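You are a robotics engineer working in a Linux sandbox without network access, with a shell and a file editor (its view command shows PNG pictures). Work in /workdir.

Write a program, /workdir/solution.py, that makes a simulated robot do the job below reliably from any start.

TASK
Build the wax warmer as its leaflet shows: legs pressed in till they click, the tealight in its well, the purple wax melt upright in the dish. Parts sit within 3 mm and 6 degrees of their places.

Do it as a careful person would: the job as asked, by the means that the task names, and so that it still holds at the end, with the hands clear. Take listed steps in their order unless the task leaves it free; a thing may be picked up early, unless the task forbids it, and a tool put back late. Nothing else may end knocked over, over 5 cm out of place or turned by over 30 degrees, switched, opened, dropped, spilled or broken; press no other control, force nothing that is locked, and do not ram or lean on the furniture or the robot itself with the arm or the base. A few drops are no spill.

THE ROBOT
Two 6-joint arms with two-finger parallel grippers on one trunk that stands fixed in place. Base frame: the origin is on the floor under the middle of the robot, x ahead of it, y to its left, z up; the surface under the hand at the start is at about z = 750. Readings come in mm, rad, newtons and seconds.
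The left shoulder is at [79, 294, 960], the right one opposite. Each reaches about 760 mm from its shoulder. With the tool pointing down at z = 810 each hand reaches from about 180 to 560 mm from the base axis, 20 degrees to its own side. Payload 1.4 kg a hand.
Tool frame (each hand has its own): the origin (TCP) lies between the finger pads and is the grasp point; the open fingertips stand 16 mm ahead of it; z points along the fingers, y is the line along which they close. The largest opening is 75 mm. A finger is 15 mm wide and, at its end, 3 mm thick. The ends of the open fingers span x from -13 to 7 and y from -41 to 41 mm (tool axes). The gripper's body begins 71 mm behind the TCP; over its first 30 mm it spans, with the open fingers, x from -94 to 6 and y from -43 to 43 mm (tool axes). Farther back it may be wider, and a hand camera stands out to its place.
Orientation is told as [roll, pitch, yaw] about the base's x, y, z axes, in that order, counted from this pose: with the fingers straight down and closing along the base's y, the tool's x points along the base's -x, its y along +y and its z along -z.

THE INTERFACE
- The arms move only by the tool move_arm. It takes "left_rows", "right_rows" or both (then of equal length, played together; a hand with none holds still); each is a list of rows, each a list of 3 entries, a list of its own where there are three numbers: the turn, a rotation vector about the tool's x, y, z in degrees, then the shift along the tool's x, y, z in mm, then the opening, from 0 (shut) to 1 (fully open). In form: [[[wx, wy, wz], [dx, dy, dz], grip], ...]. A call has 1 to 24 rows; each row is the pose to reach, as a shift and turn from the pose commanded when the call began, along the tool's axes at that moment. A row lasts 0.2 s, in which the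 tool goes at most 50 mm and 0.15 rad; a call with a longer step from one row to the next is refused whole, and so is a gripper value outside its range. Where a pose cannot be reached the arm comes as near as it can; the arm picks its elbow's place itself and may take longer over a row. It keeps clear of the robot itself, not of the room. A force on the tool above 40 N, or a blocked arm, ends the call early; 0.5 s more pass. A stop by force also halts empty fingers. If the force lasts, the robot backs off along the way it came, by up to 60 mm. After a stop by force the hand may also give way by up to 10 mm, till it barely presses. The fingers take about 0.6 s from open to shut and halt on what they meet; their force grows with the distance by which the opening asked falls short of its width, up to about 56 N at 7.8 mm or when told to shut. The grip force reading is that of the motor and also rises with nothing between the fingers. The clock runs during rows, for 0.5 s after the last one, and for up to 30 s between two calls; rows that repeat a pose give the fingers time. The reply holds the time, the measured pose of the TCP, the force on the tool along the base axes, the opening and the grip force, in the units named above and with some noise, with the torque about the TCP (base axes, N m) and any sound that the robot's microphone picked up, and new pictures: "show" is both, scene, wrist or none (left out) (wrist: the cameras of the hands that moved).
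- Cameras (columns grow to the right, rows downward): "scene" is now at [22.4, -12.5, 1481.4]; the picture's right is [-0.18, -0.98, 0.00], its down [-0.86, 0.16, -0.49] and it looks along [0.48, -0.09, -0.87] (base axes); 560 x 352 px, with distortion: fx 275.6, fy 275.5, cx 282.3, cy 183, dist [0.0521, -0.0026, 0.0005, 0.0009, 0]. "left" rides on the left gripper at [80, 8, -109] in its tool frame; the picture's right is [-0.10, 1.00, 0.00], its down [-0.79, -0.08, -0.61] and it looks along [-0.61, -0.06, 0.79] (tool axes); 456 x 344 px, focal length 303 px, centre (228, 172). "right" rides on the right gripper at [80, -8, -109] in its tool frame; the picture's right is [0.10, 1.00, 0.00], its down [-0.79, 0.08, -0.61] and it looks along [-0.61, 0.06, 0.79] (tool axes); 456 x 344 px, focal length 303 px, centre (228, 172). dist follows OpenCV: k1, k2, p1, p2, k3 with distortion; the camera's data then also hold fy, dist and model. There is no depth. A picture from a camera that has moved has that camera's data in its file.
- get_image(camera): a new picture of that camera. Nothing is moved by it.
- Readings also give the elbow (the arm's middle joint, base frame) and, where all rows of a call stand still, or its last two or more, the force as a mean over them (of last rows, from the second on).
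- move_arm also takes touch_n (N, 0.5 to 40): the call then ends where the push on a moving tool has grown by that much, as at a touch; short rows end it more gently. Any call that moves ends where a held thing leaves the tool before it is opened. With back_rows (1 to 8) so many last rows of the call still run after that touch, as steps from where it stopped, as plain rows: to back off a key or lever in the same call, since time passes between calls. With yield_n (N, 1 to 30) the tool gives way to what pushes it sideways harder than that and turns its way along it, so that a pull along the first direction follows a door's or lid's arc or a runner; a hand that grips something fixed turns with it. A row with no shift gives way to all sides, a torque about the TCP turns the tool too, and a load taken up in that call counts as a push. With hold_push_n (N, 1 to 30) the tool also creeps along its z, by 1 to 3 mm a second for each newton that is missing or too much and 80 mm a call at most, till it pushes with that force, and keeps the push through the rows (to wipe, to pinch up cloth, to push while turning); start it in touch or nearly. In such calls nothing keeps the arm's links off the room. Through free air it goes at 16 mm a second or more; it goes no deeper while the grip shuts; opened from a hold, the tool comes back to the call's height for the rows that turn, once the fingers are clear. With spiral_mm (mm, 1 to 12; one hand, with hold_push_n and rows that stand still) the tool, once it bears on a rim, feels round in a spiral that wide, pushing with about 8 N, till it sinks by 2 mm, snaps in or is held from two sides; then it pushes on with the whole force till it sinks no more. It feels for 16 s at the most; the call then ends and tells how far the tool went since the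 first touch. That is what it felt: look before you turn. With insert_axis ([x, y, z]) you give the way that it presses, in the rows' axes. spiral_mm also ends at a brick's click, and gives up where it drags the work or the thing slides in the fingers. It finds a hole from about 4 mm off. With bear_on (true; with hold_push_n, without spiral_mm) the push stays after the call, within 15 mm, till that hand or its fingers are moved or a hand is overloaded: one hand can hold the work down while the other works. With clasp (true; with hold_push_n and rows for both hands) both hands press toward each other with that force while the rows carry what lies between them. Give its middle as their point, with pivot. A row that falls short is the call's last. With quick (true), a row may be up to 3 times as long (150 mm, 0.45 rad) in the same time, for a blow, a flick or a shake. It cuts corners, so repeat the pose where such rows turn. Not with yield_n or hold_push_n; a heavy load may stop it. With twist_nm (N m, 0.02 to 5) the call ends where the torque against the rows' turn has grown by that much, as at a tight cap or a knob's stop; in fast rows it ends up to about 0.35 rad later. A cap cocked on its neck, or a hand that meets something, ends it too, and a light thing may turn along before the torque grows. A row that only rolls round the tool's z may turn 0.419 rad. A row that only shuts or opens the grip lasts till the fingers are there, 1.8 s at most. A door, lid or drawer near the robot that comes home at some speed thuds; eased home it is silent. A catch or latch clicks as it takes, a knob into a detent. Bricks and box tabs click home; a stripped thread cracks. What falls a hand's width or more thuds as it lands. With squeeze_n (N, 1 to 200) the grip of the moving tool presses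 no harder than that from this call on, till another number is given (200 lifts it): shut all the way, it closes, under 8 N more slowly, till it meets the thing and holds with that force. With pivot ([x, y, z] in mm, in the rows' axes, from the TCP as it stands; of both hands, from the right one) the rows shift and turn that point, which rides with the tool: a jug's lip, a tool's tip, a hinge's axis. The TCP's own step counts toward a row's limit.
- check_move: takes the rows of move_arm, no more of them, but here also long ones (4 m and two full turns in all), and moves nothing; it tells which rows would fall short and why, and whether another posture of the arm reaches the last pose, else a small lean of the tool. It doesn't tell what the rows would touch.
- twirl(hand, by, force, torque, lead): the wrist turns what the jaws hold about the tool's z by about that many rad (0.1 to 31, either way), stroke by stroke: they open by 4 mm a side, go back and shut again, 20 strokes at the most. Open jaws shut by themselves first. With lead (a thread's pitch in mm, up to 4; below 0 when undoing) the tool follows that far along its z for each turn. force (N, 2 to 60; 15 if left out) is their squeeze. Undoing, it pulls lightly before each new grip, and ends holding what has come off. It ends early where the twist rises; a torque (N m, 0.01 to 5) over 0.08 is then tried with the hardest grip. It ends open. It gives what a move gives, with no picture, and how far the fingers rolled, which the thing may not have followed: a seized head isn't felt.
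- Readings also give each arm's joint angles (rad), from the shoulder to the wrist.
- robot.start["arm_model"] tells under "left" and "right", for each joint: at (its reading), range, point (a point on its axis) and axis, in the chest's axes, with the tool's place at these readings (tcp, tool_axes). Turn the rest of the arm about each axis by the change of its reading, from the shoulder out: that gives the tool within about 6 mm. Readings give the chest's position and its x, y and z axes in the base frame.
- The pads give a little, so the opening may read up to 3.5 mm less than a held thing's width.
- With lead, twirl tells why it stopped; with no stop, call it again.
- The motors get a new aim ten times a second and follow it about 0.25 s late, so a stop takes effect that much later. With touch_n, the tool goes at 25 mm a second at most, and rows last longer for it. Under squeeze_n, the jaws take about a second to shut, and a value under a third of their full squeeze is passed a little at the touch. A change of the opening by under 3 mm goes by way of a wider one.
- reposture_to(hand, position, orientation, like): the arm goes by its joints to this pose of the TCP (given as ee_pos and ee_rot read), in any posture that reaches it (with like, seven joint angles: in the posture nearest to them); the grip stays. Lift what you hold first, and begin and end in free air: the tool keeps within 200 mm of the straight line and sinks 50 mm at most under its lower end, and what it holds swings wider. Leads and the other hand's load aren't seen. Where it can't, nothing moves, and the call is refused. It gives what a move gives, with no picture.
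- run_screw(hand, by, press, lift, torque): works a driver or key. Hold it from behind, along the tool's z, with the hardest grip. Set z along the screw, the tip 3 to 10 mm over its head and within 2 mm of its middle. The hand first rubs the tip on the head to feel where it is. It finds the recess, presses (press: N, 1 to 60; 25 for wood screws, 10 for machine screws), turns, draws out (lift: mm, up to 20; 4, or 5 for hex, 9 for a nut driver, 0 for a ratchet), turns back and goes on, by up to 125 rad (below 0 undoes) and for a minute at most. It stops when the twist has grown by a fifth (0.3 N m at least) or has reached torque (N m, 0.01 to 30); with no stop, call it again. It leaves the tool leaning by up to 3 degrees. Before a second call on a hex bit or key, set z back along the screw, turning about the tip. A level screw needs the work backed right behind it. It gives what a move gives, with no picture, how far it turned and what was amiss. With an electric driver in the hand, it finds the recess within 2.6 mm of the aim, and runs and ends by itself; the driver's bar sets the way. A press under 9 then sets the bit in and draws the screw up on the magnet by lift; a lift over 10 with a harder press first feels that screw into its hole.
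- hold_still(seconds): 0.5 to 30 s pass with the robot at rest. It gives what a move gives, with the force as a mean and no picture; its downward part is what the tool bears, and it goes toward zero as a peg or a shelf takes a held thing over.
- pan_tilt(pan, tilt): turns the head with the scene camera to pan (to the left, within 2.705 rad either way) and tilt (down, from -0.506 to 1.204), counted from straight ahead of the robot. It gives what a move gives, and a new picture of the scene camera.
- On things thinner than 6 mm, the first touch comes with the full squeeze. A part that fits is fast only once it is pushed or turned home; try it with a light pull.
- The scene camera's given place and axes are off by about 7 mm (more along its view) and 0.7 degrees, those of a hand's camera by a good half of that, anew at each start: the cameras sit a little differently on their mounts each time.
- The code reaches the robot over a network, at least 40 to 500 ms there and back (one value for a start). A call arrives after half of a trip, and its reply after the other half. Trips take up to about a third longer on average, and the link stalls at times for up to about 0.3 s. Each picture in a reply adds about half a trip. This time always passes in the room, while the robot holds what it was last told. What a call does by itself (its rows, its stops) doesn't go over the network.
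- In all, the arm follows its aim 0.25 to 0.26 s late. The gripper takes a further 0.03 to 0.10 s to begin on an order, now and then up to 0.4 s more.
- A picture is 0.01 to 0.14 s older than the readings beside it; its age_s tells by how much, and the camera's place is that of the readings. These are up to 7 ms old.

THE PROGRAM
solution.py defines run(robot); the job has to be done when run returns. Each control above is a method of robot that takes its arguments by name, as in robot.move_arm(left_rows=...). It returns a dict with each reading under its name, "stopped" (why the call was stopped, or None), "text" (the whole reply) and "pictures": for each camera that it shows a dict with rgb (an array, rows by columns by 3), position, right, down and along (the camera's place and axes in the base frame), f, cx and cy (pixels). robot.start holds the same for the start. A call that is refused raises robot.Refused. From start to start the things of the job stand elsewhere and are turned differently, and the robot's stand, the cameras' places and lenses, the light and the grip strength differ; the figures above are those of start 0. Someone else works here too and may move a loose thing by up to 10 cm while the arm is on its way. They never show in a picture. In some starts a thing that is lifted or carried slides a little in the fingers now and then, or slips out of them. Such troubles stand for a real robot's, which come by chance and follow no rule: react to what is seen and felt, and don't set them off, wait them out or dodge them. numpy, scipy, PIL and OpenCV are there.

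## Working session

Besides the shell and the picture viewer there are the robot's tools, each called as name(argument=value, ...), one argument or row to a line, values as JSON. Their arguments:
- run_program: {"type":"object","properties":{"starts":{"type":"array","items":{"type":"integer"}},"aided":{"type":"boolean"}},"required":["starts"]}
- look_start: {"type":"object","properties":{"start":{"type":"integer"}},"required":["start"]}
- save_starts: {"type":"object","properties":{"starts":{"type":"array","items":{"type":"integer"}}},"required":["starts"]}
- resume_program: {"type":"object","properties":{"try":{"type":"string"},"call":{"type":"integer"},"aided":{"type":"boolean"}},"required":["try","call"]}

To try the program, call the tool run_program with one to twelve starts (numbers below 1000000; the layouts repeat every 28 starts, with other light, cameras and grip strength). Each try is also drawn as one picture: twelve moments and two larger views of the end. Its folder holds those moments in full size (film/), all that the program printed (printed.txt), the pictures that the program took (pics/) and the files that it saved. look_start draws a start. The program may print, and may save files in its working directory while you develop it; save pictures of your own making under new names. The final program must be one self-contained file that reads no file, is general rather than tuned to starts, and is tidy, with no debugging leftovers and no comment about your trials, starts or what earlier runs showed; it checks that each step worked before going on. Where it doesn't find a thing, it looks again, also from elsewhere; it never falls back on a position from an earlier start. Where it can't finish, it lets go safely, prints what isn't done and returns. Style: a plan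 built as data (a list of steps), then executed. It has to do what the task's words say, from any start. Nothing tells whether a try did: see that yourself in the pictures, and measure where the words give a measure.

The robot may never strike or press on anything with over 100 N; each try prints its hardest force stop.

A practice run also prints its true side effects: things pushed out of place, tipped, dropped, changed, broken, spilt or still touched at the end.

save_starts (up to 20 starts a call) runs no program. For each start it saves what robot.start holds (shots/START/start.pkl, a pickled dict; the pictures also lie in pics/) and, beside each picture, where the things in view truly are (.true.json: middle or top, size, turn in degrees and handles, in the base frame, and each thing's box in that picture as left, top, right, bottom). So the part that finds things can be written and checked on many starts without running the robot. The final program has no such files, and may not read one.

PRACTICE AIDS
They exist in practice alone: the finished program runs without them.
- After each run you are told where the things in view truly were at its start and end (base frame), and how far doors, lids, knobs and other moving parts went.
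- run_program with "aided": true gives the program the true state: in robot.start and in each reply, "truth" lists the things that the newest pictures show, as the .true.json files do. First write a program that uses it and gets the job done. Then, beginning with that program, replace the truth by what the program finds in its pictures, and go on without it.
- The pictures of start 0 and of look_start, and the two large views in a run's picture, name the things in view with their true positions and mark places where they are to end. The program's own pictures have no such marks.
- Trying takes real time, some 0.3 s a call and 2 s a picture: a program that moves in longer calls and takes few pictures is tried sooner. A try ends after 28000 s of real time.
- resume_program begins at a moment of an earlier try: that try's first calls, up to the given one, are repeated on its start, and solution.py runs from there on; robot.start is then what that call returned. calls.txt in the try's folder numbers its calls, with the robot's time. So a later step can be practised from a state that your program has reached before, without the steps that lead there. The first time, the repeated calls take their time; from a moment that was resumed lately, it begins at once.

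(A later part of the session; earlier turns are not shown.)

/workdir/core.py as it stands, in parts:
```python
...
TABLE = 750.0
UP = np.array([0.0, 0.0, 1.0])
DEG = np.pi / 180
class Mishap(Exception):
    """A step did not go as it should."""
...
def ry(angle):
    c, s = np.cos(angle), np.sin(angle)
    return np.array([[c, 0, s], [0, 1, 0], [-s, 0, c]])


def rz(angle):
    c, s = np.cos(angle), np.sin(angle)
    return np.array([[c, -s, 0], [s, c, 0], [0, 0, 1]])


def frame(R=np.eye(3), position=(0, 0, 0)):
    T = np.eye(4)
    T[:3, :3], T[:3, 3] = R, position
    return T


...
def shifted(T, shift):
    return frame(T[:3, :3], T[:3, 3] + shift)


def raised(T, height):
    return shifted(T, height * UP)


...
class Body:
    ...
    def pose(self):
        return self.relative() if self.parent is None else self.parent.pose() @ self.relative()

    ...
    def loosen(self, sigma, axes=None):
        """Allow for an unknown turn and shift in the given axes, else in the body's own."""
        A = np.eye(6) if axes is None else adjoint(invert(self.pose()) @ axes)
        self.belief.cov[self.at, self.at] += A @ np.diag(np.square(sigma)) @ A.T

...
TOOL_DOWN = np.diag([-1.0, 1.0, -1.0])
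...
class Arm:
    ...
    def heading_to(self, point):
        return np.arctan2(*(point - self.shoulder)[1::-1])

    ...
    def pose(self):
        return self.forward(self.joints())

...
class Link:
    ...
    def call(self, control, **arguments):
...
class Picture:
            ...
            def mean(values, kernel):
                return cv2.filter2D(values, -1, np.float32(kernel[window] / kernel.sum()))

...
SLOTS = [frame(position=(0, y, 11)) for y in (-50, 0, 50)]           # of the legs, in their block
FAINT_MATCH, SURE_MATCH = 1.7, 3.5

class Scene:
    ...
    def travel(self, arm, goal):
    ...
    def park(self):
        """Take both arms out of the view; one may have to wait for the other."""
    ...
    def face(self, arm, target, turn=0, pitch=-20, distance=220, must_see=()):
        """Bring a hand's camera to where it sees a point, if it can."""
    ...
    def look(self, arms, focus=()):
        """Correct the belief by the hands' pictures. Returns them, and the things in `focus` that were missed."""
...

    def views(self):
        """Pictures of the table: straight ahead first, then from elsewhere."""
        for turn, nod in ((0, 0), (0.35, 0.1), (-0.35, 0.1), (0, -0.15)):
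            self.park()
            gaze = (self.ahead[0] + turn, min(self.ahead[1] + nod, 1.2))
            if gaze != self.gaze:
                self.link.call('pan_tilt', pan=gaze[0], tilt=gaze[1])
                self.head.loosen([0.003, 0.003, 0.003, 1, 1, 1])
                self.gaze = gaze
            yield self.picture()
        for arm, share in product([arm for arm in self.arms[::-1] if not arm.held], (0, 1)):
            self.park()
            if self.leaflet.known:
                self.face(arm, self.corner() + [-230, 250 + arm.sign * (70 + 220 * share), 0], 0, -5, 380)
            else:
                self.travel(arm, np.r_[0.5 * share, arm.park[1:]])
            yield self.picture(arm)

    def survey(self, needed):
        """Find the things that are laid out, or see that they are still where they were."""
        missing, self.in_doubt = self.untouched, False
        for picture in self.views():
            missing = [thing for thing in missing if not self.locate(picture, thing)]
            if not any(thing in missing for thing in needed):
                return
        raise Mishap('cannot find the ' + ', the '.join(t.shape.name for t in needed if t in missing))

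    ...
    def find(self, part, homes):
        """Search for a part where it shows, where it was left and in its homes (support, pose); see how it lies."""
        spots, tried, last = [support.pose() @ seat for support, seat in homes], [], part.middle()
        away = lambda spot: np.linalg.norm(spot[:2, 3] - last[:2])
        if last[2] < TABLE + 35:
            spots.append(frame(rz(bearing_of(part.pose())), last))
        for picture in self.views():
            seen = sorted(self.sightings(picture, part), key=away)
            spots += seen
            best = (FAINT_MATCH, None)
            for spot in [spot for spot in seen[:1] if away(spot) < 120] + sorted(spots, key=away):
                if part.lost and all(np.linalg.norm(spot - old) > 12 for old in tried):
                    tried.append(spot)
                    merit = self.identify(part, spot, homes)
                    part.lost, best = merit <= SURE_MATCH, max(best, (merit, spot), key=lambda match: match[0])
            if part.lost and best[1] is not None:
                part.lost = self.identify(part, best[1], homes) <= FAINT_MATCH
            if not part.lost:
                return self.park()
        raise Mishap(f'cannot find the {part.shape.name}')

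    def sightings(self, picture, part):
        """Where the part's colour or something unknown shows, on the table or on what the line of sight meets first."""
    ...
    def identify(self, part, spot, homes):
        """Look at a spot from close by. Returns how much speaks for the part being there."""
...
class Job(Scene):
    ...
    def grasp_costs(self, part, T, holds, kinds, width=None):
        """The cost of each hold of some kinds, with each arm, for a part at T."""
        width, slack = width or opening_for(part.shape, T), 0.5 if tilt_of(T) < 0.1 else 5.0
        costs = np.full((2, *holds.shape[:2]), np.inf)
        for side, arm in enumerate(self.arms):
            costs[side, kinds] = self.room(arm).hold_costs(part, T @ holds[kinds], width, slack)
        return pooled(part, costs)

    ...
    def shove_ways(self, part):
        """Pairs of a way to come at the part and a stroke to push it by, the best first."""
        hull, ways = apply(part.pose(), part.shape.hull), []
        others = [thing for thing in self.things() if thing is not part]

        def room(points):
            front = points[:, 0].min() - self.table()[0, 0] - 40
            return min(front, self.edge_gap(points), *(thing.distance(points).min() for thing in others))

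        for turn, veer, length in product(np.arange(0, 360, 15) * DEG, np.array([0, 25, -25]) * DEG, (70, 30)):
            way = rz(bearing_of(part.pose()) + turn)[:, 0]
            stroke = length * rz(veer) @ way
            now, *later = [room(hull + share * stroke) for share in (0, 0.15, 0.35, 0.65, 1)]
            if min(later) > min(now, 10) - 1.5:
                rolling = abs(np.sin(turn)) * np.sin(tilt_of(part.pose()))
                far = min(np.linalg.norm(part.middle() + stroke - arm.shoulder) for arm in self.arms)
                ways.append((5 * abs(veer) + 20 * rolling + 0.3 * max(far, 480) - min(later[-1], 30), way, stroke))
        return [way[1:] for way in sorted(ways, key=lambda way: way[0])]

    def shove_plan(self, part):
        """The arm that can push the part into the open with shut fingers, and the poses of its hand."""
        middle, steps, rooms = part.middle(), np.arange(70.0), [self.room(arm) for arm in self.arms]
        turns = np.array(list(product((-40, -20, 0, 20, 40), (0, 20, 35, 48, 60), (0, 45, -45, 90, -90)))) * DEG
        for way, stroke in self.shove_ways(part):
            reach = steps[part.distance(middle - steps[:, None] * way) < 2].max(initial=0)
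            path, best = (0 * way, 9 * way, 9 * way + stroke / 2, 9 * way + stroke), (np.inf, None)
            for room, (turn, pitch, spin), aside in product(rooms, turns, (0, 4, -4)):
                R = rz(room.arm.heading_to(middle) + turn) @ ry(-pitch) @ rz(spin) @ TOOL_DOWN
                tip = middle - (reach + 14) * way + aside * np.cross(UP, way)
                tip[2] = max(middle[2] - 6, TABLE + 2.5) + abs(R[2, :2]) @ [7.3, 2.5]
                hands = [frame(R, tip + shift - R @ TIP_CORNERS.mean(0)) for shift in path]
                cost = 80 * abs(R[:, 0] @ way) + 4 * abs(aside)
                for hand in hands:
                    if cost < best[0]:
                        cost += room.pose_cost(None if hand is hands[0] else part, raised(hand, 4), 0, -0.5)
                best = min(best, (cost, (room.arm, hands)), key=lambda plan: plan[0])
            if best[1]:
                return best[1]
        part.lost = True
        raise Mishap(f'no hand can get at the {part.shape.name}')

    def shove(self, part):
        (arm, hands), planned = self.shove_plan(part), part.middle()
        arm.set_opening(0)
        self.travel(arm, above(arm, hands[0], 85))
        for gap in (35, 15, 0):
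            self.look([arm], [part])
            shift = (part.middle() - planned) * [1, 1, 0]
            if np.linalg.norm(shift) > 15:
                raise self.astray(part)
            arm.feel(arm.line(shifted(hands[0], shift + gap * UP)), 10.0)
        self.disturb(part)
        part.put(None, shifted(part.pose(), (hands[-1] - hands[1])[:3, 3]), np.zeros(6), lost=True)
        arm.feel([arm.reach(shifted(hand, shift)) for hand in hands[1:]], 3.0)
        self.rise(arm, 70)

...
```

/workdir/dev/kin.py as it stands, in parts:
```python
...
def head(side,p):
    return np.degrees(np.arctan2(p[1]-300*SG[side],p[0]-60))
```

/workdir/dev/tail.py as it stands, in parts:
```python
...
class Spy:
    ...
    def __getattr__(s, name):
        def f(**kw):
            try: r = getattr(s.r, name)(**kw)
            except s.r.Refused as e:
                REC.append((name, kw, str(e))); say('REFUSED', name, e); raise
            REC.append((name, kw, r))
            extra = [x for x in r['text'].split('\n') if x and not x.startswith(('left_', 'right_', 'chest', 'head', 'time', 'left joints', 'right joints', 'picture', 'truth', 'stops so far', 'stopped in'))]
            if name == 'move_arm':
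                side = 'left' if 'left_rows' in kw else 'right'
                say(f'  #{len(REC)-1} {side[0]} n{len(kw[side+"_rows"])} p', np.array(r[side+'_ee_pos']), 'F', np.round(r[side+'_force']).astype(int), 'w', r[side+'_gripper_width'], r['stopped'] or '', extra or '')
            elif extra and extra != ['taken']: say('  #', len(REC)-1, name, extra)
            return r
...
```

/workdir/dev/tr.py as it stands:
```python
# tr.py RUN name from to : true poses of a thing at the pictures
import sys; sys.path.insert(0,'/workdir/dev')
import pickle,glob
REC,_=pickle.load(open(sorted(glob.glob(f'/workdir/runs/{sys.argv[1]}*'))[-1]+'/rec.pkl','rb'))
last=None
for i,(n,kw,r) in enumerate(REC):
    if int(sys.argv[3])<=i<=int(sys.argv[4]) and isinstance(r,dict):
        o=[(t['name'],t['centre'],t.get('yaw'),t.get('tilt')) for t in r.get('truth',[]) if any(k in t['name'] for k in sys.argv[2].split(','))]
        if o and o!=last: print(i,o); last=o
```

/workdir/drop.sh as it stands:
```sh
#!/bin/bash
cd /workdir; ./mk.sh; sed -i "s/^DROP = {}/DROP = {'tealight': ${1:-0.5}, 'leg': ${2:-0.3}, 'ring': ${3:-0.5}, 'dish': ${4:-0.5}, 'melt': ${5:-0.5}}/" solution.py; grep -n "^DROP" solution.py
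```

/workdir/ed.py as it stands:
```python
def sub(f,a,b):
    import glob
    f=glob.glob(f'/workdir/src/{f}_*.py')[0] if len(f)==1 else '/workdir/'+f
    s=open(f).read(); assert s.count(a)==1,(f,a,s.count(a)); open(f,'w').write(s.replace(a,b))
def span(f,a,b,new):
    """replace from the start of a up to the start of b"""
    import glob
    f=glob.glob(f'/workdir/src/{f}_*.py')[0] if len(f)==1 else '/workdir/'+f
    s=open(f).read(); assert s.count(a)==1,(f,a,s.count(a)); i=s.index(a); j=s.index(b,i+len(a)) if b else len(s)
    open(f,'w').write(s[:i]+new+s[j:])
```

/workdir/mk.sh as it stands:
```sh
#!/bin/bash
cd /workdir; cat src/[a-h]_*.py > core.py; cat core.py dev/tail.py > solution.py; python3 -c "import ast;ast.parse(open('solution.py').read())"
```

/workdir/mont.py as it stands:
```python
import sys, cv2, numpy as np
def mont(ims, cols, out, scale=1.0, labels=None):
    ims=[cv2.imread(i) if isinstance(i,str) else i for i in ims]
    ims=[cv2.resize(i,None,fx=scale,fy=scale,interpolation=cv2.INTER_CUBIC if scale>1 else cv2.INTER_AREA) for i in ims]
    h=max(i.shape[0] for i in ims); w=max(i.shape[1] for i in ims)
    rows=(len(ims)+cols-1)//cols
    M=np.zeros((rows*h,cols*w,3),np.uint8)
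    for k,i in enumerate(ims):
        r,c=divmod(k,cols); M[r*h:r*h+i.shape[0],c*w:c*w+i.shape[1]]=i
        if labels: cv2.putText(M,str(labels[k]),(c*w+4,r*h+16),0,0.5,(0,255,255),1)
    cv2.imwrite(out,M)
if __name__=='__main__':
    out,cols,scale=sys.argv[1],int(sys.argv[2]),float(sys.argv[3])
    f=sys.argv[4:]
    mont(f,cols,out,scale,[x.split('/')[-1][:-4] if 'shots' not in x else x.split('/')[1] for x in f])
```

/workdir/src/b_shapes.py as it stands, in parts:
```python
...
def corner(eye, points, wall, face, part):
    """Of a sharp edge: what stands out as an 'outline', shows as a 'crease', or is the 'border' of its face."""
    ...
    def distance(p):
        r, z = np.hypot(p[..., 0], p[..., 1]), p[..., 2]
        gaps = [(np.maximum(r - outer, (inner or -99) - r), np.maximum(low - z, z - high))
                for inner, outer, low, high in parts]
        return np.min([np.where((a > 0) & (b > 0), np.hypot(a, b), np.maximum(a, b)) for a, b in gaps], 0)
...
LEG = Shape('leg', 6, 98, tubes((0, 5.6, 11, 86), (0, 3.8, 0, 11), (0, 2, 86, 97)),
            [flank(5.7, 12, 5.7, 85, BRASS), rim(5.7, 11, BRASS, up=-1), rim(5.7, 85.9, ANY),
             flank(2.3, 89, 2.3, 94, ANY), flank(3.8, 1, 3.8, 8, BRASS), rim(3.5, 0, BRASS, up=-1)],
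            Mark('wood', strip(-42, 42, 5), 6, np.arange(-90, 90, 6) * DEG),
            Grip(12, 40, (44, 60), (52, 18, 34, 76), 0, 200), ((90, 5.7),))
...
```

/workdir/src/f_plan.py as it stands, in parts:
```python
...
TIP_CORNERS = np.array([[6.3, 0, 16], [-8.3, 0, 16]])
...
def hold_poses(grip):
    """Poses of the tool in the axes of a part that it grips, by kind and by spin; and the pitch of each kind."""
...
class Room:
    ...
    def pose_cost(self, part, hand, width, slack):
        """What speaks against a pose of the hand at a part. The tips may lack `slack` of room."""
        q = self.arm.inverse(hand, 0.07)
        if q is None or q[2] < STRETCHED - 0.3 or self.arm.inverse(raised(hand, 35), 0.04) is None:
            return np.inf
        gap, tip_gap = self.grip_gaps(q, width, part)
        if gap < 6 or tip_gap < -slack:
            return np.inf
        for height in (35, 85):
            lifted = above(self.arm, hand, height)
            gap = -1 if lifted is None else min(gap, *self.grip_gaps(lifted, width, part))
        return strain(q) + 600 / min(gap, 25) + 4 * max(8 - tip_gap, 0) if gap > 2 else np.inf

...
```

```bash
cd /workdir && cat > /tmp/e2.py <<'EOF'
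from ed import *
sub('f',"        if gap < 6 or tip_gap < -slack:","        if gap < min(8 - slack, 6) or tip_gap < -slack:")
sub('h',"""        for turn, veer, length in product(np.arange(0, 360, 15) * DEG, np.array([0, 25, -25]) * DEG, (70, 30)):
""","""        sides = np.arange(0, 360, 90 if part.shape is LEG else 15) * DEG
        for turn, veer, length in product(sides, np.array([0, 12, -12, 25, -25]) * DEG, (70, 30)):
""")
span('h',"    def shove_plan(self, part):","    def shove(self, part):",'''    def pusher(self, part, way, stroke):
        """The arm that can make such a stroke with shut fingers and the poses of its hand, or None."""
        middle, steps, rooms = part.middle(), np.arange(70.0), [self.room(arm) for arm in self.arms]
        turns = np.array(list(product((-40, -20, 0, 20, 40), (0, 20, 35, 48, 60), (0, 45, -45, 90, -90)))) * DEG
        reach = steps[part.distance(middle - steps[:, None] * way) < 2].max(initial=0)
        path, best = (0 * way, 9 * way, 9 * way + stroke / 2, 9 * way + stroke), (np.inf, None)
        for room, (turn, pitch, spin), aside in product(rooms, turns, (0, 4, -4)):
            R = rz(room.arm.heading_to(middle) + turn) @ ry(-pitch) @ rz(spin) @ TOOL_DOWN
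            tip = middle - (reach + 14) * way + aside * np.cross(UP, way)
            tip[2] = max(middle[2] - 6, TABLE + 2.5) + abs(R[2, :2]) @ [7.3, 2.5]
            hands = [frame(R, tip + shift - R @ TIP_CORNERS.mean(0)) for shift in path]
            cost = 80 * abs(R[:, 0] @ way) + 4 * abs(aside)
            for hand in hands:
                if cost < best[0]:
                    cost += room.pose_cost(None if hand is hands[0] else part, raised(hand, 4), 0, -0.5)
            best = min(best, (cost, (room.arm, hands)), key=lambda plan: plan[0])
        return best[1]

    def shove_plan(self, part):
        """The arm and the poses of its hand to push the part into the open, at best to where a hand can take it."""
        holds, plans = hold_poses(part.shape.grip)[0][::3], []
        for way, stroke in self.shove_ways(part):
            plan = self.pusher(part, way, stroke)
            if plan and self.grasp_costs(part, shifted(part.pose(), stroke), holds, slice(None)).min() < np.inf:
                return plan
            plans += [plan] * bool(plan)
        if plans:
            return plans[0]
        part.lost = True
        raise Mishap(f'no hand can get at the {part.shape.name}')

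''')
EOF
PYTHONPATH=. python3 /tmp/e2.py; ./mk.sh
export OMP_NUM_THREADS=1 OPENBLAS_NUM_THREADS=1; (python3 dev/legs.py 9.100 9.101 2.4 7.0 7.2 7.4 1.0 > /tmp/l1.txt 2>&1 & python3 dev/legs.py 9.1 9.2 10.1 16.0 16.4 > /tmp/l2.txt 2>&1; wait); cat /tmp/l1.txt /tmp/l2.txt
```

```text
9 100 (537,-275) dir 12 wall 691: shove(27,12) > r115/76 down90 > r65/68 SEAT 11s
9 101 (537,-275) dir -168 wall 691: shove(27,12) > r-70/34 down90 > r65/68 SEAT 11s
2 4 (621,56) dir 67 wall 641: shove(-2,70) > l-90/18 down90 > l65/52 SEAT 14s
7 0 (610,-54) dir -84 wall 641: FAIL 3s
7 2 (603,128) dir -103 wall 641: shove(0,30) > l95/18 down90 > l65/68 SEAT 14s
7 4 (612,-29) dir 64 wall 641: FAIL 2s
1 0 (600,88) dir -170 wall 641: l-65/70 BLOCK 2s
9 1 (625,-237) dir -1 wall 691: FAIL 3s
9 2 (635,-80) dir -74 wall 691: shove(5,30) > shove(-2,30) > l130/18 down90 > r65/68 SEAT 16s
10 1 (509,-119) dir 47 wall 641: FAIL 7s
16 0 (657,3) dir 138 wall 691: FAIL 4s
16 4 (574,-100) dir -91 wall 691: shove(29,6) > shove(27,12) > shove(-27,13) > shove(30,-0) > shove(27,-13) > FAIL 40s
```

```bash
cd /workdir && cat dev/replay.py; cat show.py | head -30; grep -n "INJECT drop leg" -A24 runs/046_start263/dbg.txt | grep -v " n[0-9]* p " | sed 's/  */ /g' | cut -c1-150 | head -24
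```

```text
# replay.py RUN upto [python statements]: runs solution.py on the recorded replies; log in /tmp/dbg.txt
import sys,pickle,glob,cv2,numpy as np,os
sys.path.insert(0,'/workdir'); import solution as S
R,_=pickle.load(open(sorted(glob.glob(f'/workdir/runs/{sys.argv[1]}*'))[-1]+'/rec.pkl','rb'))
for n,kw,r in R:
    if isinstance(r,dict):
        for c in r['pictures'].values(): c['rgb']=cv2.imdecode(np.frombuffer(c['rgb'],np.uint8),1)
class End(BaseException): pass
class Fake:
    class Refused(Exception): pass
    start=R[0][2]; i=0
    def __getattr__(s,name):
        def f(**kw):
            s.i+=1
            if s.i>int(sys.argv[2]) or s.i>=len(R) or R[s.i][0]!=name: print('end at',s.i,name); raise End
            if isinstance(R[s.i][2],str): raise s.Refused(R[s.i][2])
            return R[s.i][2]
        return f
if len(sys.argv)>3: exec(sys.argv[3],S.__dict__)
os.chdir('/tmp')
try: S.run(Fake())
except End: S.finish()
# usage: show.py run scale cols n1 n2 ... [raw]   draws the fitted points on recorded pictures
import sys,pickle,glob,cv2,numpy as np
from mont import mont
run=sorted(glob.glob(f'/workdir/runs/{sys.argv[1]}*'))[-1]; k=float(sys.argv[2]); cols=int(sys.argv[3])
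REC,NOTES=pickle.load(open(run+'/rec.pkl','rb')); ims=[]; raw='raw' in sys.argv; lab=[]
for a in sys.argv[4:]:
    if a=='raw': continue
    n,*crop=a.split(':'); n=int(n); r=REC[n][2]; c=list(r['pictures'].values())[0]
    im=cv2.imdecode(np.frombuffer(c['rgb'],np.uint8),1)[...,::-1].copy()
    if 'dist' in c:
        K=np.array([[c['f'],0,c['cx']],[0,c['fy'],c['cy']],[0,0,1]]); im=cv2.undistort(im,K,np.array(c['dist']))
    im=cv2.resize(im,None,fx=k,fy=k,interpolation=cv2.INTER_CUBIC)
    for m,name,marks in NOTES:
        if m==n and not raw:
            for px,good,ok in marks:
                for p,g in zip(px,good): cv2.circle(im,tuple((p*k).astype(int)),1,((0,255,0) if g else (0,0,255)) if ok else (255,0,255),-1)
    if crop: x0,y0,x1,y1=[int(int(v)*k) for v in crop[0].split(',')]; im=im[y0:y1,x0:x1]
    elif 'dist' not in c: im=im[:int(275*k)]
    ims.append(im); lab.append(n)
mont(ims,cols,'/workdir/v/a.png',1,lab)
237:INJECT drop leg [ 508.2 -219.6 849.8]
238-MISHAP the right arm was stopped by an injected drop
239-back_off cpu 92
242-survey cpu 92
245- pic #238 s base(38 97 d0.1) leg b(12 83 d0.1) ring(89 89 d0.0) dish(37 79 d0.0) melt(14 100 d0.0)
246-find cpu 92
247- pic #239 s [wood 0.08 0.08] [None 0.30 0.24]
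248-identify at [ 505.2 -221.3 760.7] -17
253- pic #245 r base(92 93 d1.0) leg b!(18 44 d0.0) ring(48 100 d0.6) teali(42 100 d0.1) leg(42 95 d0.1) leg(45 100 d0.0) leg!(62 8 d0.0) leg!(62 8 d0
254- pic #246 l base(83 96 d3.2) leg b(18 83 d0.5) ring(24 100 d1.0) dish(54 87 d1.0) teali(30 75 d0.0) leg(24 100 d0.1) leg(30 100 d0.1) leg!(52 0 d0
255- WEIGH leg merit 0.0 middle [ 508.1 -220.4 849.9] tilt 1 dir -162 on None cpu 107
256-identify at [ 673. -290. 756.] -18
```

```bash
cd /workdir && python3 show.py 046_start263 1.2 3 239:200,40,480,260 245 246 raw; python3 dev/tr.py 046_start263 "warmer leg" 245 246
```

```text
Traceback (most recent call last):
  File "/workdir/show.py", line 5, in <module>
    REC,NOTES=pickle.load(open(run+'/rec.pkl','rb')); ims=[]; raw='raw' in sys.argv; lab=[]
                          ~~~~^^^^^^^^^^^^^^^^^^^^^
FileNotFoundError: [Errno 2] No such file or directory: '/workdir/runs/046_start263/rec.pkl'
Traceback (most recent call last):
  File "/workdir/dev/tr.py", line 4, in <module>
    REC,_=pickle.load(open(sorted(glob.glob(f'/workdir/runs/{sys.argv[1]}*'))[-1]+'/rec.pkl','rb'))
                      ~~~~^^^^^^^^^^^^^^^^^^^^^^^^^^^^^^^^^^^^^^^^^^^^^^^^^^^^^^^^^^^^^^^^^^^^^^^^
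FileNotFoundError: [Errno 2] No such file or directory: '/workdir/runs/046_start263/rec.pkl'
```

View /workdir/v/a.png

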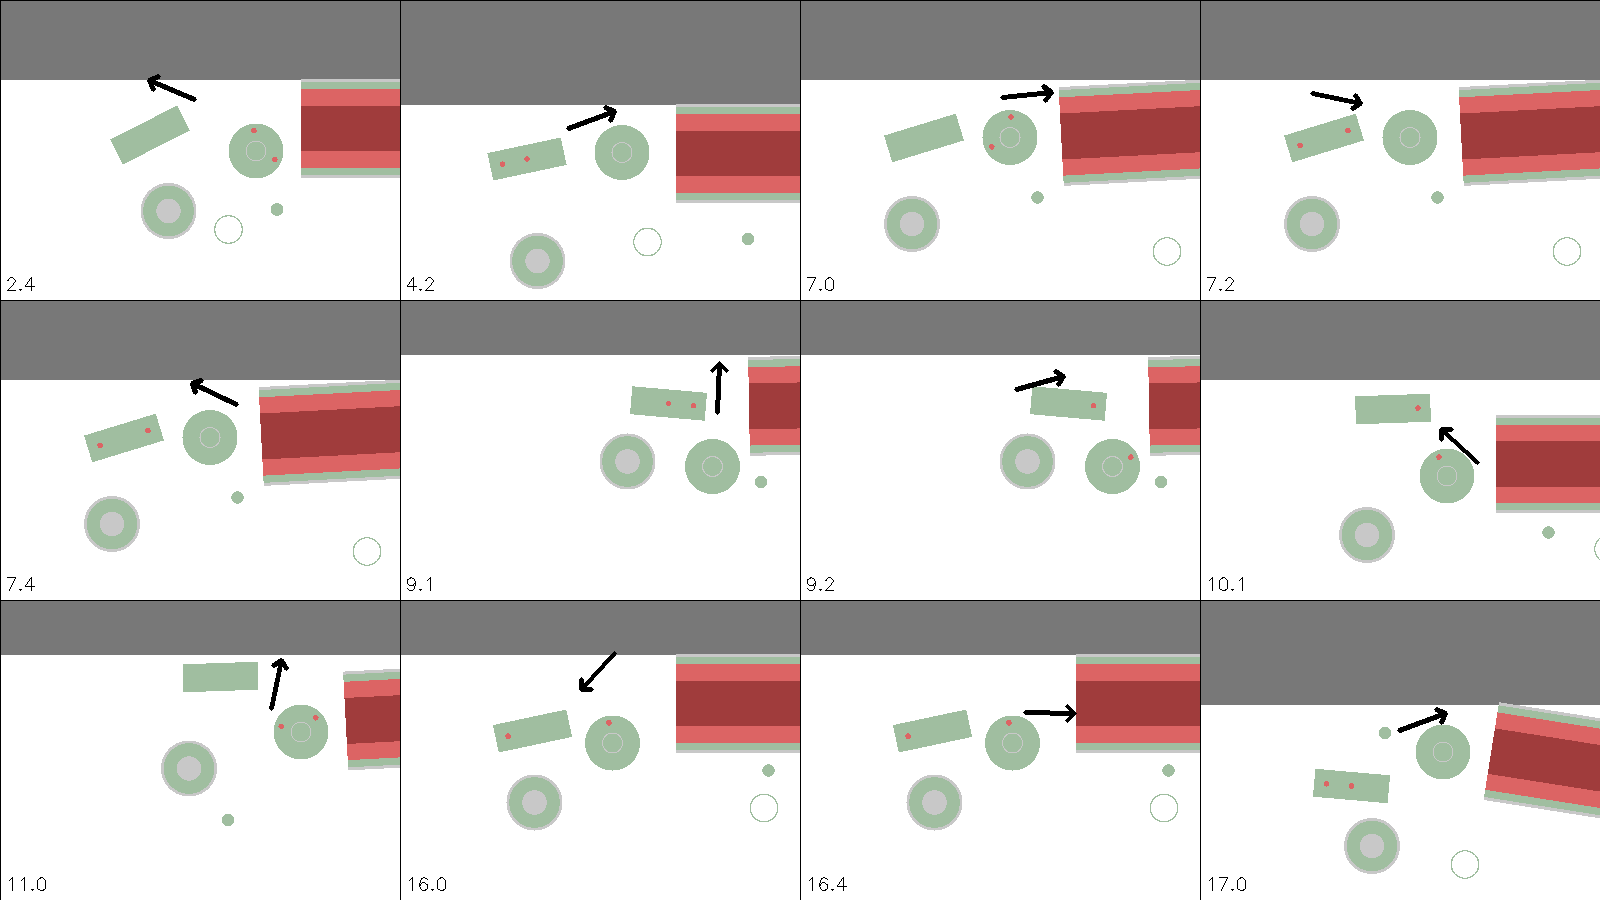

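```bash
cd /workdir && cat > /tmp/e3.py <<'EOF'
from ed import *
sub('g',"FAINT_MATCH, SURE_MATCH = 1.7, 3.5","FAINT_MATCH, SURE_MATCH = 1.7, 5.0")
span('g',"    def views(self):","    def survey(self",'''    def views(self, near=None):
        """Pictures of the table: straight ahead first, then from close to a point if one is given, and elsewhere."""
        free = [arm for arm in self.arms[::-1] if not arm.held]
        for turn, nod in ((0, 0), (0.35, 0.1), (-0.35, 0.1), (0, -0.15)):
            self.park()
            gaze = (self.ahead[0] + turn, min(self.ahead[1] + nod, 1.2))
            if gaze != self.gaze:
                self.link.call('pan_tilt', pan=gaze[0], tilt=gaze[1])
                self.head.loosen([0.003, 0.003, 0.003, 1, 1, 1])
                self.gaze = gaze
            yield self.picture()
            for arm in free if near is not None and not nod else ():
                self.park()
                if self.face(arm, near, 0, -10, 300):
                    yield self.look([arm])[0][0]
        for arm, share in product(free, (0, 1)):
            self.park()
            if self.leaflet.known:
                self.face(arm, self.corner() + [-230, 250 + arm.sign * (70 + 220 * share), 0], 0, -5, 380)
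            else:
                self.travel(arm, np.r_[0.5 * share, arm.park[1:]])
            yield self.picture(arm)

''')
span('g',"        for picture in self.views():\n            seen = sorted","        raise Mishap(f'cannot find the {part","""        best = nothing = (FAINT_MATCH, None)
        for count, picture in enumerate(self.views(np.r_[last[:2], TABLE + 10])):
            seen = sorted(self.sightings(picture, part), key=away)
            spots += seen
            for spot in [spot for spot in seen[:1] if away(spot) < 120] + sorted(spots, key=away):
                if part.lost and all(np.linalg.norm((spot - old) * [30, 30, 30, 1]) > 12 for old in tried):
                    tried.append(spot)
                    merit = self.identify(part, spot, homes)
                    part.lost, best = merit <= SURE_MATCH, max(best, (merit, spot), key=lambda match: match[0])
            if part.lost and best is not nothing and count > 1:
                part.lost, best = self.identify(part, best[1], homes) <= FAINT_MATCH, nothing
            if not part.lost:
                return self.park()
""")
EOF
PYTHONPATH=. python3 /tmp/e3.py; ./mk.sh; for p in tealight ring dish melt; do echo -n "$p: "; grep -h "WEIGH $p" runs/04[0-6]*/dbg.txt | awk '$4>1.7{printf "%s ", $4}'; echo; done
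```

```text
tealight: 11.7 11.7 4.0 1.9 1.9 3.0 8.9 8.9 9.9 7.8 8.0 9.5 14.4 14.5 12.1 10.8 
ring: 9.0 7.4 8.6 9.2 7.2 8.5 9.7 7.5 8.1 8.1 9.7 
dish: 8.8 8.5 8.1 7.9 9.6 6.4 9.5 4.4 4.3 7.9 4.0 7.2 8.8 7.7 5.6 9.5 7.4 7.4 6.7 7.8 7.1 
melt: 6.1 6.2 7.9 4.4 6.8 5.3 6.1 5.1 5.9 7.5 6.3 3.5 5.7 5.7 8.7 6.0 6.2 
```

```bash
cd /workdir && cat > /tmp/e4.py <<'EOF'
from ed import *
sub('g',"FAINT_MATCH, SURE_MATCH = 1.7, 5.0","FAINT_MATCH, SURE_MATCH = 1.7, 4.6")
sub('dev/tail.py',"            try: r = getattr(s.r, name)(**kw)\n","            if len(REC) > 1500: raise RuntimeError('watchdog')\n            try: r = getattr(s.r, name)(**kw)\n")
EOF
PYTHONPATH=. python3 /tmp/e4.py; ./drop.sh 0.15 0.55 0.15 0.15 0.15; awk 'length>120' core.py
```

```text
2119:DROP = {'tealight': 0.15, 'leg': 0.55, 'ring': 0.15, 'dish': 0.15, 'melt': 0.15}
```

run_program(
  starts=[280,282,283,284,289,290,291,296],
  aided=true,
)

```text
start 280: the program ran to its end; ended at 1241 s after 585 calls; force stops 0; side effects: none; picture: runs/047_start280/film.png
truly, at the start (base frame, mm): warmer base middle [543.0, 8.0, 761.0], turned -145.0 degrees; beeswax tealight middle [374.0, -13.0, 758.0], turned 112.0 degrees; dish ring middle [370.0, 161.0, 768.0], turned -54.0 degrees; warmer dish middle [356.0, -364.0, 763.0], turned -20.0 degrees; wax melt middle [328.0, -123.0, 762.0], turned -17.0 degrees; warmer leg middle [520.0, 250.0, 810.0], turned 82.0 degrees; warmer leg middle [514.0, 201.0, 810.0], turned 82.0 degrees; warmer leg middle [507.0, 151.0, 810.0], turned 82.0 degrees; wick pin middle [229.0, 571.0, 807.0], turned 90.0 degrees; pin block middle [230.0, 570.0, 767.0], turned -90.0 degrees; clamp ring middle [100.0, 585.0, 767.0], turned 90.0 degrees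; wax warmer leaflet middle [523.0, -305.0, 883.0], turned -90.0 degrees; ball mould leaflet middle [439.0, 710.0, 883.0], turned -90.0 degrees; upper mould half middle [70.0, 700.0, 774.0], turned 90.0 degrees; ring rest middle [370.0, 161.0, 757.0], turned -74.0 degrees; leg block middle [514.0, 201.0, 761.0], turned -98.0 degrees
truly, at the end (base frame, mm): warmer base middle [544.0, 9.0, 761.0], turned -145.0 degrees; beeswax tealight middle [543.0, 9.0, 775.0], turned 116.0 degrees; dish ring middle [545.0, 9.0, 851.0], turned -24.0 degrees; warmer dish middle [544.0, 8.0, 854.0], turned 14.0 degrees; wax melt middle [544.0, 9.0, 858.0], turned 8.0 degrees; warmer leg middle [503.0, 5.0, 810.0], turned 54.0 degrees; warmer leg middle [561.0, 46.0, 810.0], turned -5.0 degrees; wick pin middle [229.0, 571.0, 807.0], turned 90.0 degrees; pin block middle [230.0, 570.0, 767.0], turned -90.0 degrees; upper mould half middle [70.0, 700.0, 774.0], turned 90.0 degrees; mould tube middle [262.0, -777.0, 809.0], turned 90.0 degrees; ball mould leaflet middle [439.0, 710.0, 883.0], turned -90.0 degrees; mould tube middle [318.0, -777.0, 809.0], turned 90.0 degrees; mould tube middle [262.0, -833.0, 809.0], turned 90.0 degrees; mould tube middle [318.0, -833.0, 809.0], turned 90.0 degrees; tube block middle [290.0, -805.0, 761.0], turned -90.0 degrees
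the left arm was stopped by an injected drop; trying again
no hand can get at the leg; trying again
the left arm was stopped by an injected drop; trying again

start 282: the program ran to its end; ended at 650 s after 434 calls; force stops 0; side effects: none; picture: runs/047_start282/film.png
truly, at the start (base frame, mm): warmer base middle [499.0, -111.0, 761.0], turned -84.0 degrees; beeswax tealight middle [378.0, -420.0, 758.0], turned 140.0 degrees; dish ring middle [379.0, 64.0, 768.0], turned -76.0 degrees; warmer dish middle [342.0, -55.0, 763.0], turned 126.0 degrees; wax melt middle [382.0, -153.0, 762.0], turned -74.0 degrees; warmer leg middle [508.0, 145.0, 810.0], turned 118.0 degrees; warmer leg middle [531.0, 101.0, 810.0], turned 118.0 degrees; warmer leg middle [554.0, 57.0, 810.0], turned 118.0 degrees; ring rest middle [379.0, 64.0, 757.0], turned -96.0 degrees; leg block middle [531.0, 101.0, 761.0], turned -62.0 degrees; wax warmer leaflet middle [544.0, -410.0, 883.0], turned -90.0 degrees; pin block middle [230.0, 470.0, 767.0], turned -90.0 degrees
truly, at the end (base frame, mm): warmer base middle [500.0, -111.0, 761.0], turned -84.0 degrees; beeswax tealight middle [499.0, -111.0, 775.0], turned 176.0 degrees; dish ring middle [501.0, -111.0, 851.0], turned -84.0 degrees; warmer dish middle [499.0, -111.0, 854.0], turned 110.0 degrees; wax melt middle [499.0, -111.0, 858.0], turned -70.0 degrees; warmer leg middle [541.0, -106.0, 810.0], turned 98.0 degrees; warmer leg middle [483.0, -148.0, 810.0], turned 88.0 degrees; warmer leg middle [476.0, -77.0, 810.0], turned 97.0 degrees; pin block middle [230.0, 470.0, 767.0], turned -90.0 degrees; ball mould leaflet middle [438.0, 610.0, 883.0], turned -90.0 degrees; wax warmer leaflet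 middle [544.0, -410.0, 883.0], turned -90.0 degrees; mould tube middle [262.0, -877.0, 809.0], turned 90.0 degrees; mould tube middle [318.0, -877.0, 809.0], turned 90.0 degrees

start 283: the program ran to its end; ended at 893 s after 538 calls; force stops 0; side effects: none; picture: runs/047_start283/film.png
truly, at the start (base frame, mm): warmer base middle [489.0, -113.0, 761.0], turned 71.0 degrees; beeswax tealight middle [363.0, -160.0, 758.0], turned -133.0 degrees; dish ring middle [434.0, 39.0, 768.0], turned -91.0 degrees; warmer dish middle [456.0, -360.0, 763.0], turned -45.0 degrees; wax melt middle [392.0, -284.0, 762.0], turned -105.0 degrees; warmer leg middle [665.0, 17.0, 810.0], turned 70.0 degrees; warmer leg middle [648.0, -30.0, 810.0], turned 70.0 degrees; warmer leg middle [631.0, -77.0, 810.0], turned 70.0 degrees; wick pin middle [329.0, 471.0, 807.0], turned 90.0 degrees; pin block middle [330.0, 470.0, 767.0], turned -90.0 degrees; clamp ring middle [200.0, 485.0, 767.0], turned 90.0 degrees; ball mould leaflet middle [539.0, 610.0, 883.0], turned -90.0 degrees; ring rest middle [434.0, 39.0, 757.0], turned -111.0 degrees; wax warmer leaflet middle [644.0, -410.0, 883.0], turned -90.0 degrees
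truly, at the end (base frame, mm): warmer base middle [488.0, -113.0, 761.0], turned 72.0 degrees; beeswax tealight middle [488.0, -114.0, 775.0], turned -141.0 degrees; dish ring middle [488.0, -114.0, 851.0], turned -48.0 degrees; warmer dish middle [488.0, -114.0, 854.0], turned -14.0 degrees; wax melt middle [488.0, -114.0, 858.0], turned -85.0 degrees; warmer leg middle [449.0, -100.0, 810.0], turned 151.0 degrees; warmer leg middle [496.0, -154.0, 810.0], turned 43.0 degrees; warmer leg middle [519.0, -86.0, 810.0], turned 63.0 degrees; wick pin middle [329.0, 471.0, 807.0], turned 90.0 degrees; clamp ring middle [200.0, 485.0, 767.0], turned 90.0 degrees; pin block middle [330.0, 470.0, 767.0], turned -90.0 degrees; ball mould leaflet middle [539.0, 610.0, 883.0], turned -90.0 degrees
the left arm was stopped by an injected drop; trying again
the fingers missed the leg; trying again

start 284: the program ran to its end; ended at 1716 s after 734 calls; force stops 0; side effects: none; picture: runs/047_start284/film.png
truly, at the start (base frame, mm): warmer base middle [496.0, -43.0, 761.0], turned -55.0 degrees; beeswax tealight middle [296.0, -179.0, 758.0], turned -114.0 degrees; dish ring middle [279.0, 126.0, 768.0], turned -96.0 degrees; warmer dish middle [317.0, -94.0, 763.0], turned -114.0 degrees; wax melt middle [323.0, -295.0, 762.0], turned -177.0 degrees; warmer leg middle [472.0, 196.0, 810.0], turned 102.0 degrees; warmer leg middle [483.0, 147.0, 810.0], turned 102.0 degrees; warmer leg middle [493.0, 98.0, 810.0], turned 102.0 degrees; pin block middle [180.0, 520.0, 767.0], turned -90.0 degrees; ball mould leaflet middle [388.0, 660.0, 883.0], turned -90.0 degrees; wax warmer leaflet middle [494.0, -360.0, 883.0], turned -90.0 degrees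; ring rest middle [279.0, 126.0, 757.0], turned -116.0 degrees; clamp ring middle [50.0, 535.0, 767.0], turned 90.0 degrees; leg block middle [483.0, 147.0, 761.0], turned -78.0 degrees; upper mould half middle [20.0, 650.0, 774.0], turned 90.0 degrees
truly, at the end (base frame, mm): warmer base middle [496.0, -43.0, 761.0], turned -55.0 degrees; beeswax tealight middle [496.0, -43.0, 775.0], turned -89.0 degrees; dish ring middle [495.0, -43.0, 851.0], turned -55.0 degrees; warmer dish middle [495.0, -43.0, 854.0], turned -118.0 degrees; wax melt middle [495.0, -43.0, 858.0], turned -172.0 degrees; warmer leg middle [458.0, -26.0, 810.0], turned 84.0 degrees; warmer leg middle [499.0, -84.0, 810.0], turned -44.0 degrees; warmer leg middle [529.0, -20.0, 810.0], turned -88.0 degrees; wick pin middle [179.0, 521.0, 807.0], turned 90.0 degrees; pin block middle [180.0, 520.0, 767.0], turned -90.0 degrees; ball mould leaflet middle [388.0, 660.0, 883.0], turned -90.0 degrees; clamp ring middle [50.0, 535.0, 767.0], turned 90.0 degrees; upper mould half middle [20.0, 650.0, 774.0], turned 90.0 degrees; mould tube middle [212.0, -827.0, 809.0], turned 90.0 degrees; mould tube middle [268.0, -827.0, 809.0], turned 90.0 degrees; wax warmer leaflet middle [494.0, -360.0, 883.0], turned -90.0 degrees
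the right arm was stopped by an injected drop; trying again
the left arm was stopped by an injected drop; trying again

start 289: the program ran to its end; ended at 1832 s after 892 calls; force stops 0; side effects: none; picture: runs/047_start289/film.png
truly, at the start (base frame, mm): warmer base middle [468.0, -224.0, 761.0], turned 87.0 degrees; beeswax tealight middle [329.0, -125.0, 758.0], turned -131.0 degrees; dish ring middle [478.0, -54.0, 768.0], turned -105.0 degrees; warmer dish middle [364.0, -437.0, 763.0], turned -65.0 degrees; wax melt middle [437.0, -321.0, 762.0], turned 167.0 degrees; warmer leg middle [599.0, -86.0, 810.0], turned 85.0 degrees; warmer leg middle [594.0, -136.0, 810.0], turned 85.0 degrees; warmer leg middle [590.0, -186.0, 810.0], turned 85.0 degrees; wick pin middle [279.0, 371.0, 807.0], turned 90.0 degrees; pin block middle [280.0, 370.0, 767.0], turned -90.0 degrees; ball mould leaflet middle [489.0, 510.0, 883.0], turned -90.0 degrees; ring rest middle [478.0, -54.0, 757.0], turned -125.0 degrees; wax warmer leaflet middle [592.0, -507.0, 883.0], turned -89.0 degrees; leg block middle [594.0, -136.0, 761.0], turned -95.0 degrees
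truly, at the end (base frame, mm): warmer base middle [468.0, -224.0, 761.0], turned 87.0 degrees; beeswax tealight middle [467.0, -225.0, 775.0], turned -153.0 degrees; dish ring middle [468.0, -224.0, 851.0], turned -153.0 degrees; warmer dish middle [468.0, -224.0, 854.0], turned -28.0 degrees; wax melt middle [467.0, -224.0, 858.0], turned 114.0 degrees; warmer leg middle [486.0, -261.0, 810.0], turned 133.0 degrees; warmer leg middle [490.0, -190.0, 810.0], turned 126.0 degrees; warmer leg middle [427.0, -222.0, 810.0], turned 145.0 degrees; wick pin middle [279.0, 371.0, 807.0], turned 90.0 degrees; pin block middle [280.0, 370.0, 767.0], turned -90.0 degrees; ball mould leaflet middle [489.0, 510.0, 883.0], turned -90.0 degrees
the right arm was stopped by an injected drop; trying again
the right arm was stopped by an injected drop; trying again
the leg is not where it was; trying again
cannot bring the leg to its place as it is held; trying again
the right arm was stopped in row 5 (right hand): the held thing left the tool; the commanded pose is now the measured one; trying again

start 290: the program ran to its end; ended at 1339 s after 633 calls; force stops 0; side effects: none; picture: runs/047_start290/film.png
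truly, at the start (base frame, mm): warmer base middle [449.0, -93.0, 761.0], turned -67.0 degrees; beeswax tealight middle [329.0, -162.0, 758.0], turned -167.0 degrees; dish ring middle [331.0, 67.0, 768.0], turned -98.0 degrees; warmer dish middle [303.0, -416.0, 763.0], turned 125.0 degrees; wax melt middle [336.0, -296.0, 762.0], turned -115.0 degrees; warmer leg middle [581.0, 65.0, 810.0], turned 92.0 degrees; warmer leg middle [583.0, 15.0, 810.0], turned 92.0 degrees; warmer leg middle [585.0, -35.0, 810.0], turned 92.0 degrees; wick pin middle [229.0, 471.0, 807.0], turned 90.0 degrees; pin block middle [230.0, 470.0, 767.0], turned -90.0 degrees; wax warmer leaflet middle [473.0, -400.0, 883.0], turned -90.0 degrees; ball mould leaflet middle [439.0, 610.0, 883.0], turned -90.0 degrees; ring rest middle [331.0, 67.0, 757.0], turned -118.0 degrees; leg block middle [583.0, 15.0, 761.0], turned -88.0 degrees
truly, at the end (base frame, mm): warmer base middle [450.0, -93.0, 761.0], turned -67.0 degrees; beeswax tealight middle [449.0, -93.0, 775.0], turned -164.0 degrees; dish ring middle [451.0, -93.0, 851.0], turned -67.0 degrees; warmer dish middle [450.0, -93.0, 854.0], turned -170.0 degrees; wax melt middle [449.0, -94.0, 858.0], turned -102.0 degrees; warmer leg middle [445.0, -134.0, 810.0], turned 23.0 degrees; warmer leg middle [488.0, -77.0, 810.0], turned 21.0 degrees; warmer leg middle [417.0, -68.0, 810.0], turned -108.0 degrees; wick pin middle [229.0, 471.0, 807.0], turned 90.0 degrees; pin block middle [230.0, 470.0, 767.0], turned -90.0 degrees; ball mould leaflet middle [439.0, 610.0, 883.0], turned -90.0 degrees; wax warmer leaflet middle [473.0, -400.0, 883.0], turned -90.0 degrees; mould tube middle [262.0, -877.0, 809.0], turned 90.0 degrees
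the left arm was stopped by an injected drop; trying again
the right arm was stopped by an injected drop; trying again

start 291: the program ran to its end; ended at 753 s after 446 calls; force stops 0; side effects: none; picture: runs/047_start291/film.png
truly, at the start (base frame, mm): warmer base middle [537.0, -201.0, 761.0], turned 104.0 degrees; beeswax tealight middle [384.0, -180.0, 758.0], turned -19.0 degrees; dish ring middle [464.0, 23.0, 768.0], turned -50.0 degrees; warmer dish middle [382.0, -494.0, 763.0], turned -63.0 degrees; wax melt middle [361.0, -55.0, 762.0], turned 87.0 degrees; warmer leg middle [645.0, 10.0, 810.0], turned 92.0 degrees; warmer leg middle [647.0, -40.0, 810.0], turned 92.0 degrees; warmer leg middle [649.0, -90.0, 810.0], turned 92.0 degrees; ring rest middle [464.0, 23.0, 757.0], turned -70.0 degrees; wick pin middle [279.0, 371.0, 807.0], turned 90.0 degrees; wax warmer leaflet middle [570.0, -500.0, 883.0], turned -87.0 degrees; pin block middle [280.0, 370.0, 767.0], turned -90.0 degrees; leg block middle [647.0, -40.0, 761.0], turned -88.0 degrees
truly, at the end (base frame, mm): warmer base middle [538.0, -201.0, 761.0], turned 104.0 degrees; beeswax tealight middle [538.0, -202.0, 775.0], turned -26.0 degrees; dish ring middle [538.0, -203.0, 851.0], turned -16.0 degrees; warmer dish middle [538.0, -202.0, 854.0], turned -20.0 degrees; wax melt middle [538.0, -202.0, 858.0], turned 60.0 degrees; warmer leg middle [567.0, -232.0, 810.0], turned 87.0 degrees; warmer leg middle [549.0, -162.0, 810.0], turned 110.0 degrees; warmer leg middle [498.0, -211.0, 810.0], turned 100.0 degrees; wick pin middle [279.0, 371.0, 807.0], turned 90.0 degrees; pin block middle [280.0, 370.0, 767.0], turned -90.0 degrees; ball mould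 leaflet middle [489.0, 510.0, 883.0], turned -90.0 degrees; wax warmer leaflet middle [570.0, -500.0, 883.0], turned -87.0 degrees

start 296: the program ran to its end; ended at 3619 s after 1500 calls; force stops 0; side effects: ww leg0 on the floor; picture: runs/047_start296/film.png
truly, at the start (base frame, mm): warmer base middle [515.0, -24.0, 761.0], turned -80.0 degrees; beeswax tealight middle [415.0, -145.0, 758.0], turned -10.0 degrees; dish ring middle [396.0, 132.0, 768.0], turned -58.0 degrees; warmer dish middle [385.0, -327.0, 763.0], turned 79.0 degrees; wax melt middle [460.0, -336.0, 762.0], turned 139.0 degrees; warmer leg middle [529.0, 185.0, 810.0], turned 102.0 degrees; warmer leg middle [539.0, 136.0, 810.0], turned 102.0 degrees; warmer leg middle [549.0, 87.0, 810.0], turned 102.0 degrees; ring rest middle [396.0, 132.0, 757.0], turned -78.0 degrees; leg block middle [539.0, 136.0, 761.0], turned -78.0 degrees; wax warmer leaflet middle [594.0, -360.0, 883.0], turned -90.0 degrees; pin block middle [280.0, 520.0, 767.0], turned -90.0 degrees
truly, at the end (base frame, mm): warmer base middle [515.0, -24.0, 761.0], turned -80.0 degrees; beeswax tealight middle [515.0, -25.0, 775.0], turned -1.0 degrees; dish ring middle [396.0, 132.0, 768.0], turned -58.0 degrees; warmer dish middle [385.0, -327.0, 763.0], turned 79.0 degrees; wax melt middle [460.0, -336.0, 762.0], turned 139.0 degrees; warmer leg middle [335.0, 76.0, 6.0], turned -169.0 degrees; warmer leg middle [501.0, -63.0, 810.0], turned 140.0 degrees; warmer leg middle [555.0, -17.0, 810.0], turned 88.0 degrees; wick pin middle [279.0, 521.0, 807.0], turned 90.0 degrees; clamp ring middle [150.0, 535.0, 767.0], turned 90.0 degrees; pin block middle [280.0, 520.0, 767.0],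 turned -90.0 degrees; wax warmer leaflet middle [594.0, -360.0, 883.0], turned -90.0 degrees; ball mould leaflet middle [488.0, 660.0, 883.0], turned -90.0 degrees
the left arm was stopped by an injected drop; trying again
cannot find the leg; trying again
the leg is not where it was; trying again
cannot find the leg; trying again
cannot find the leg; trying again
cannot find the leg; trying again
'watchdog')
                        ^^^^^^^^^^^^^^^^^^^^^^^^^^^^^^
RuntimeError: watchdog
```

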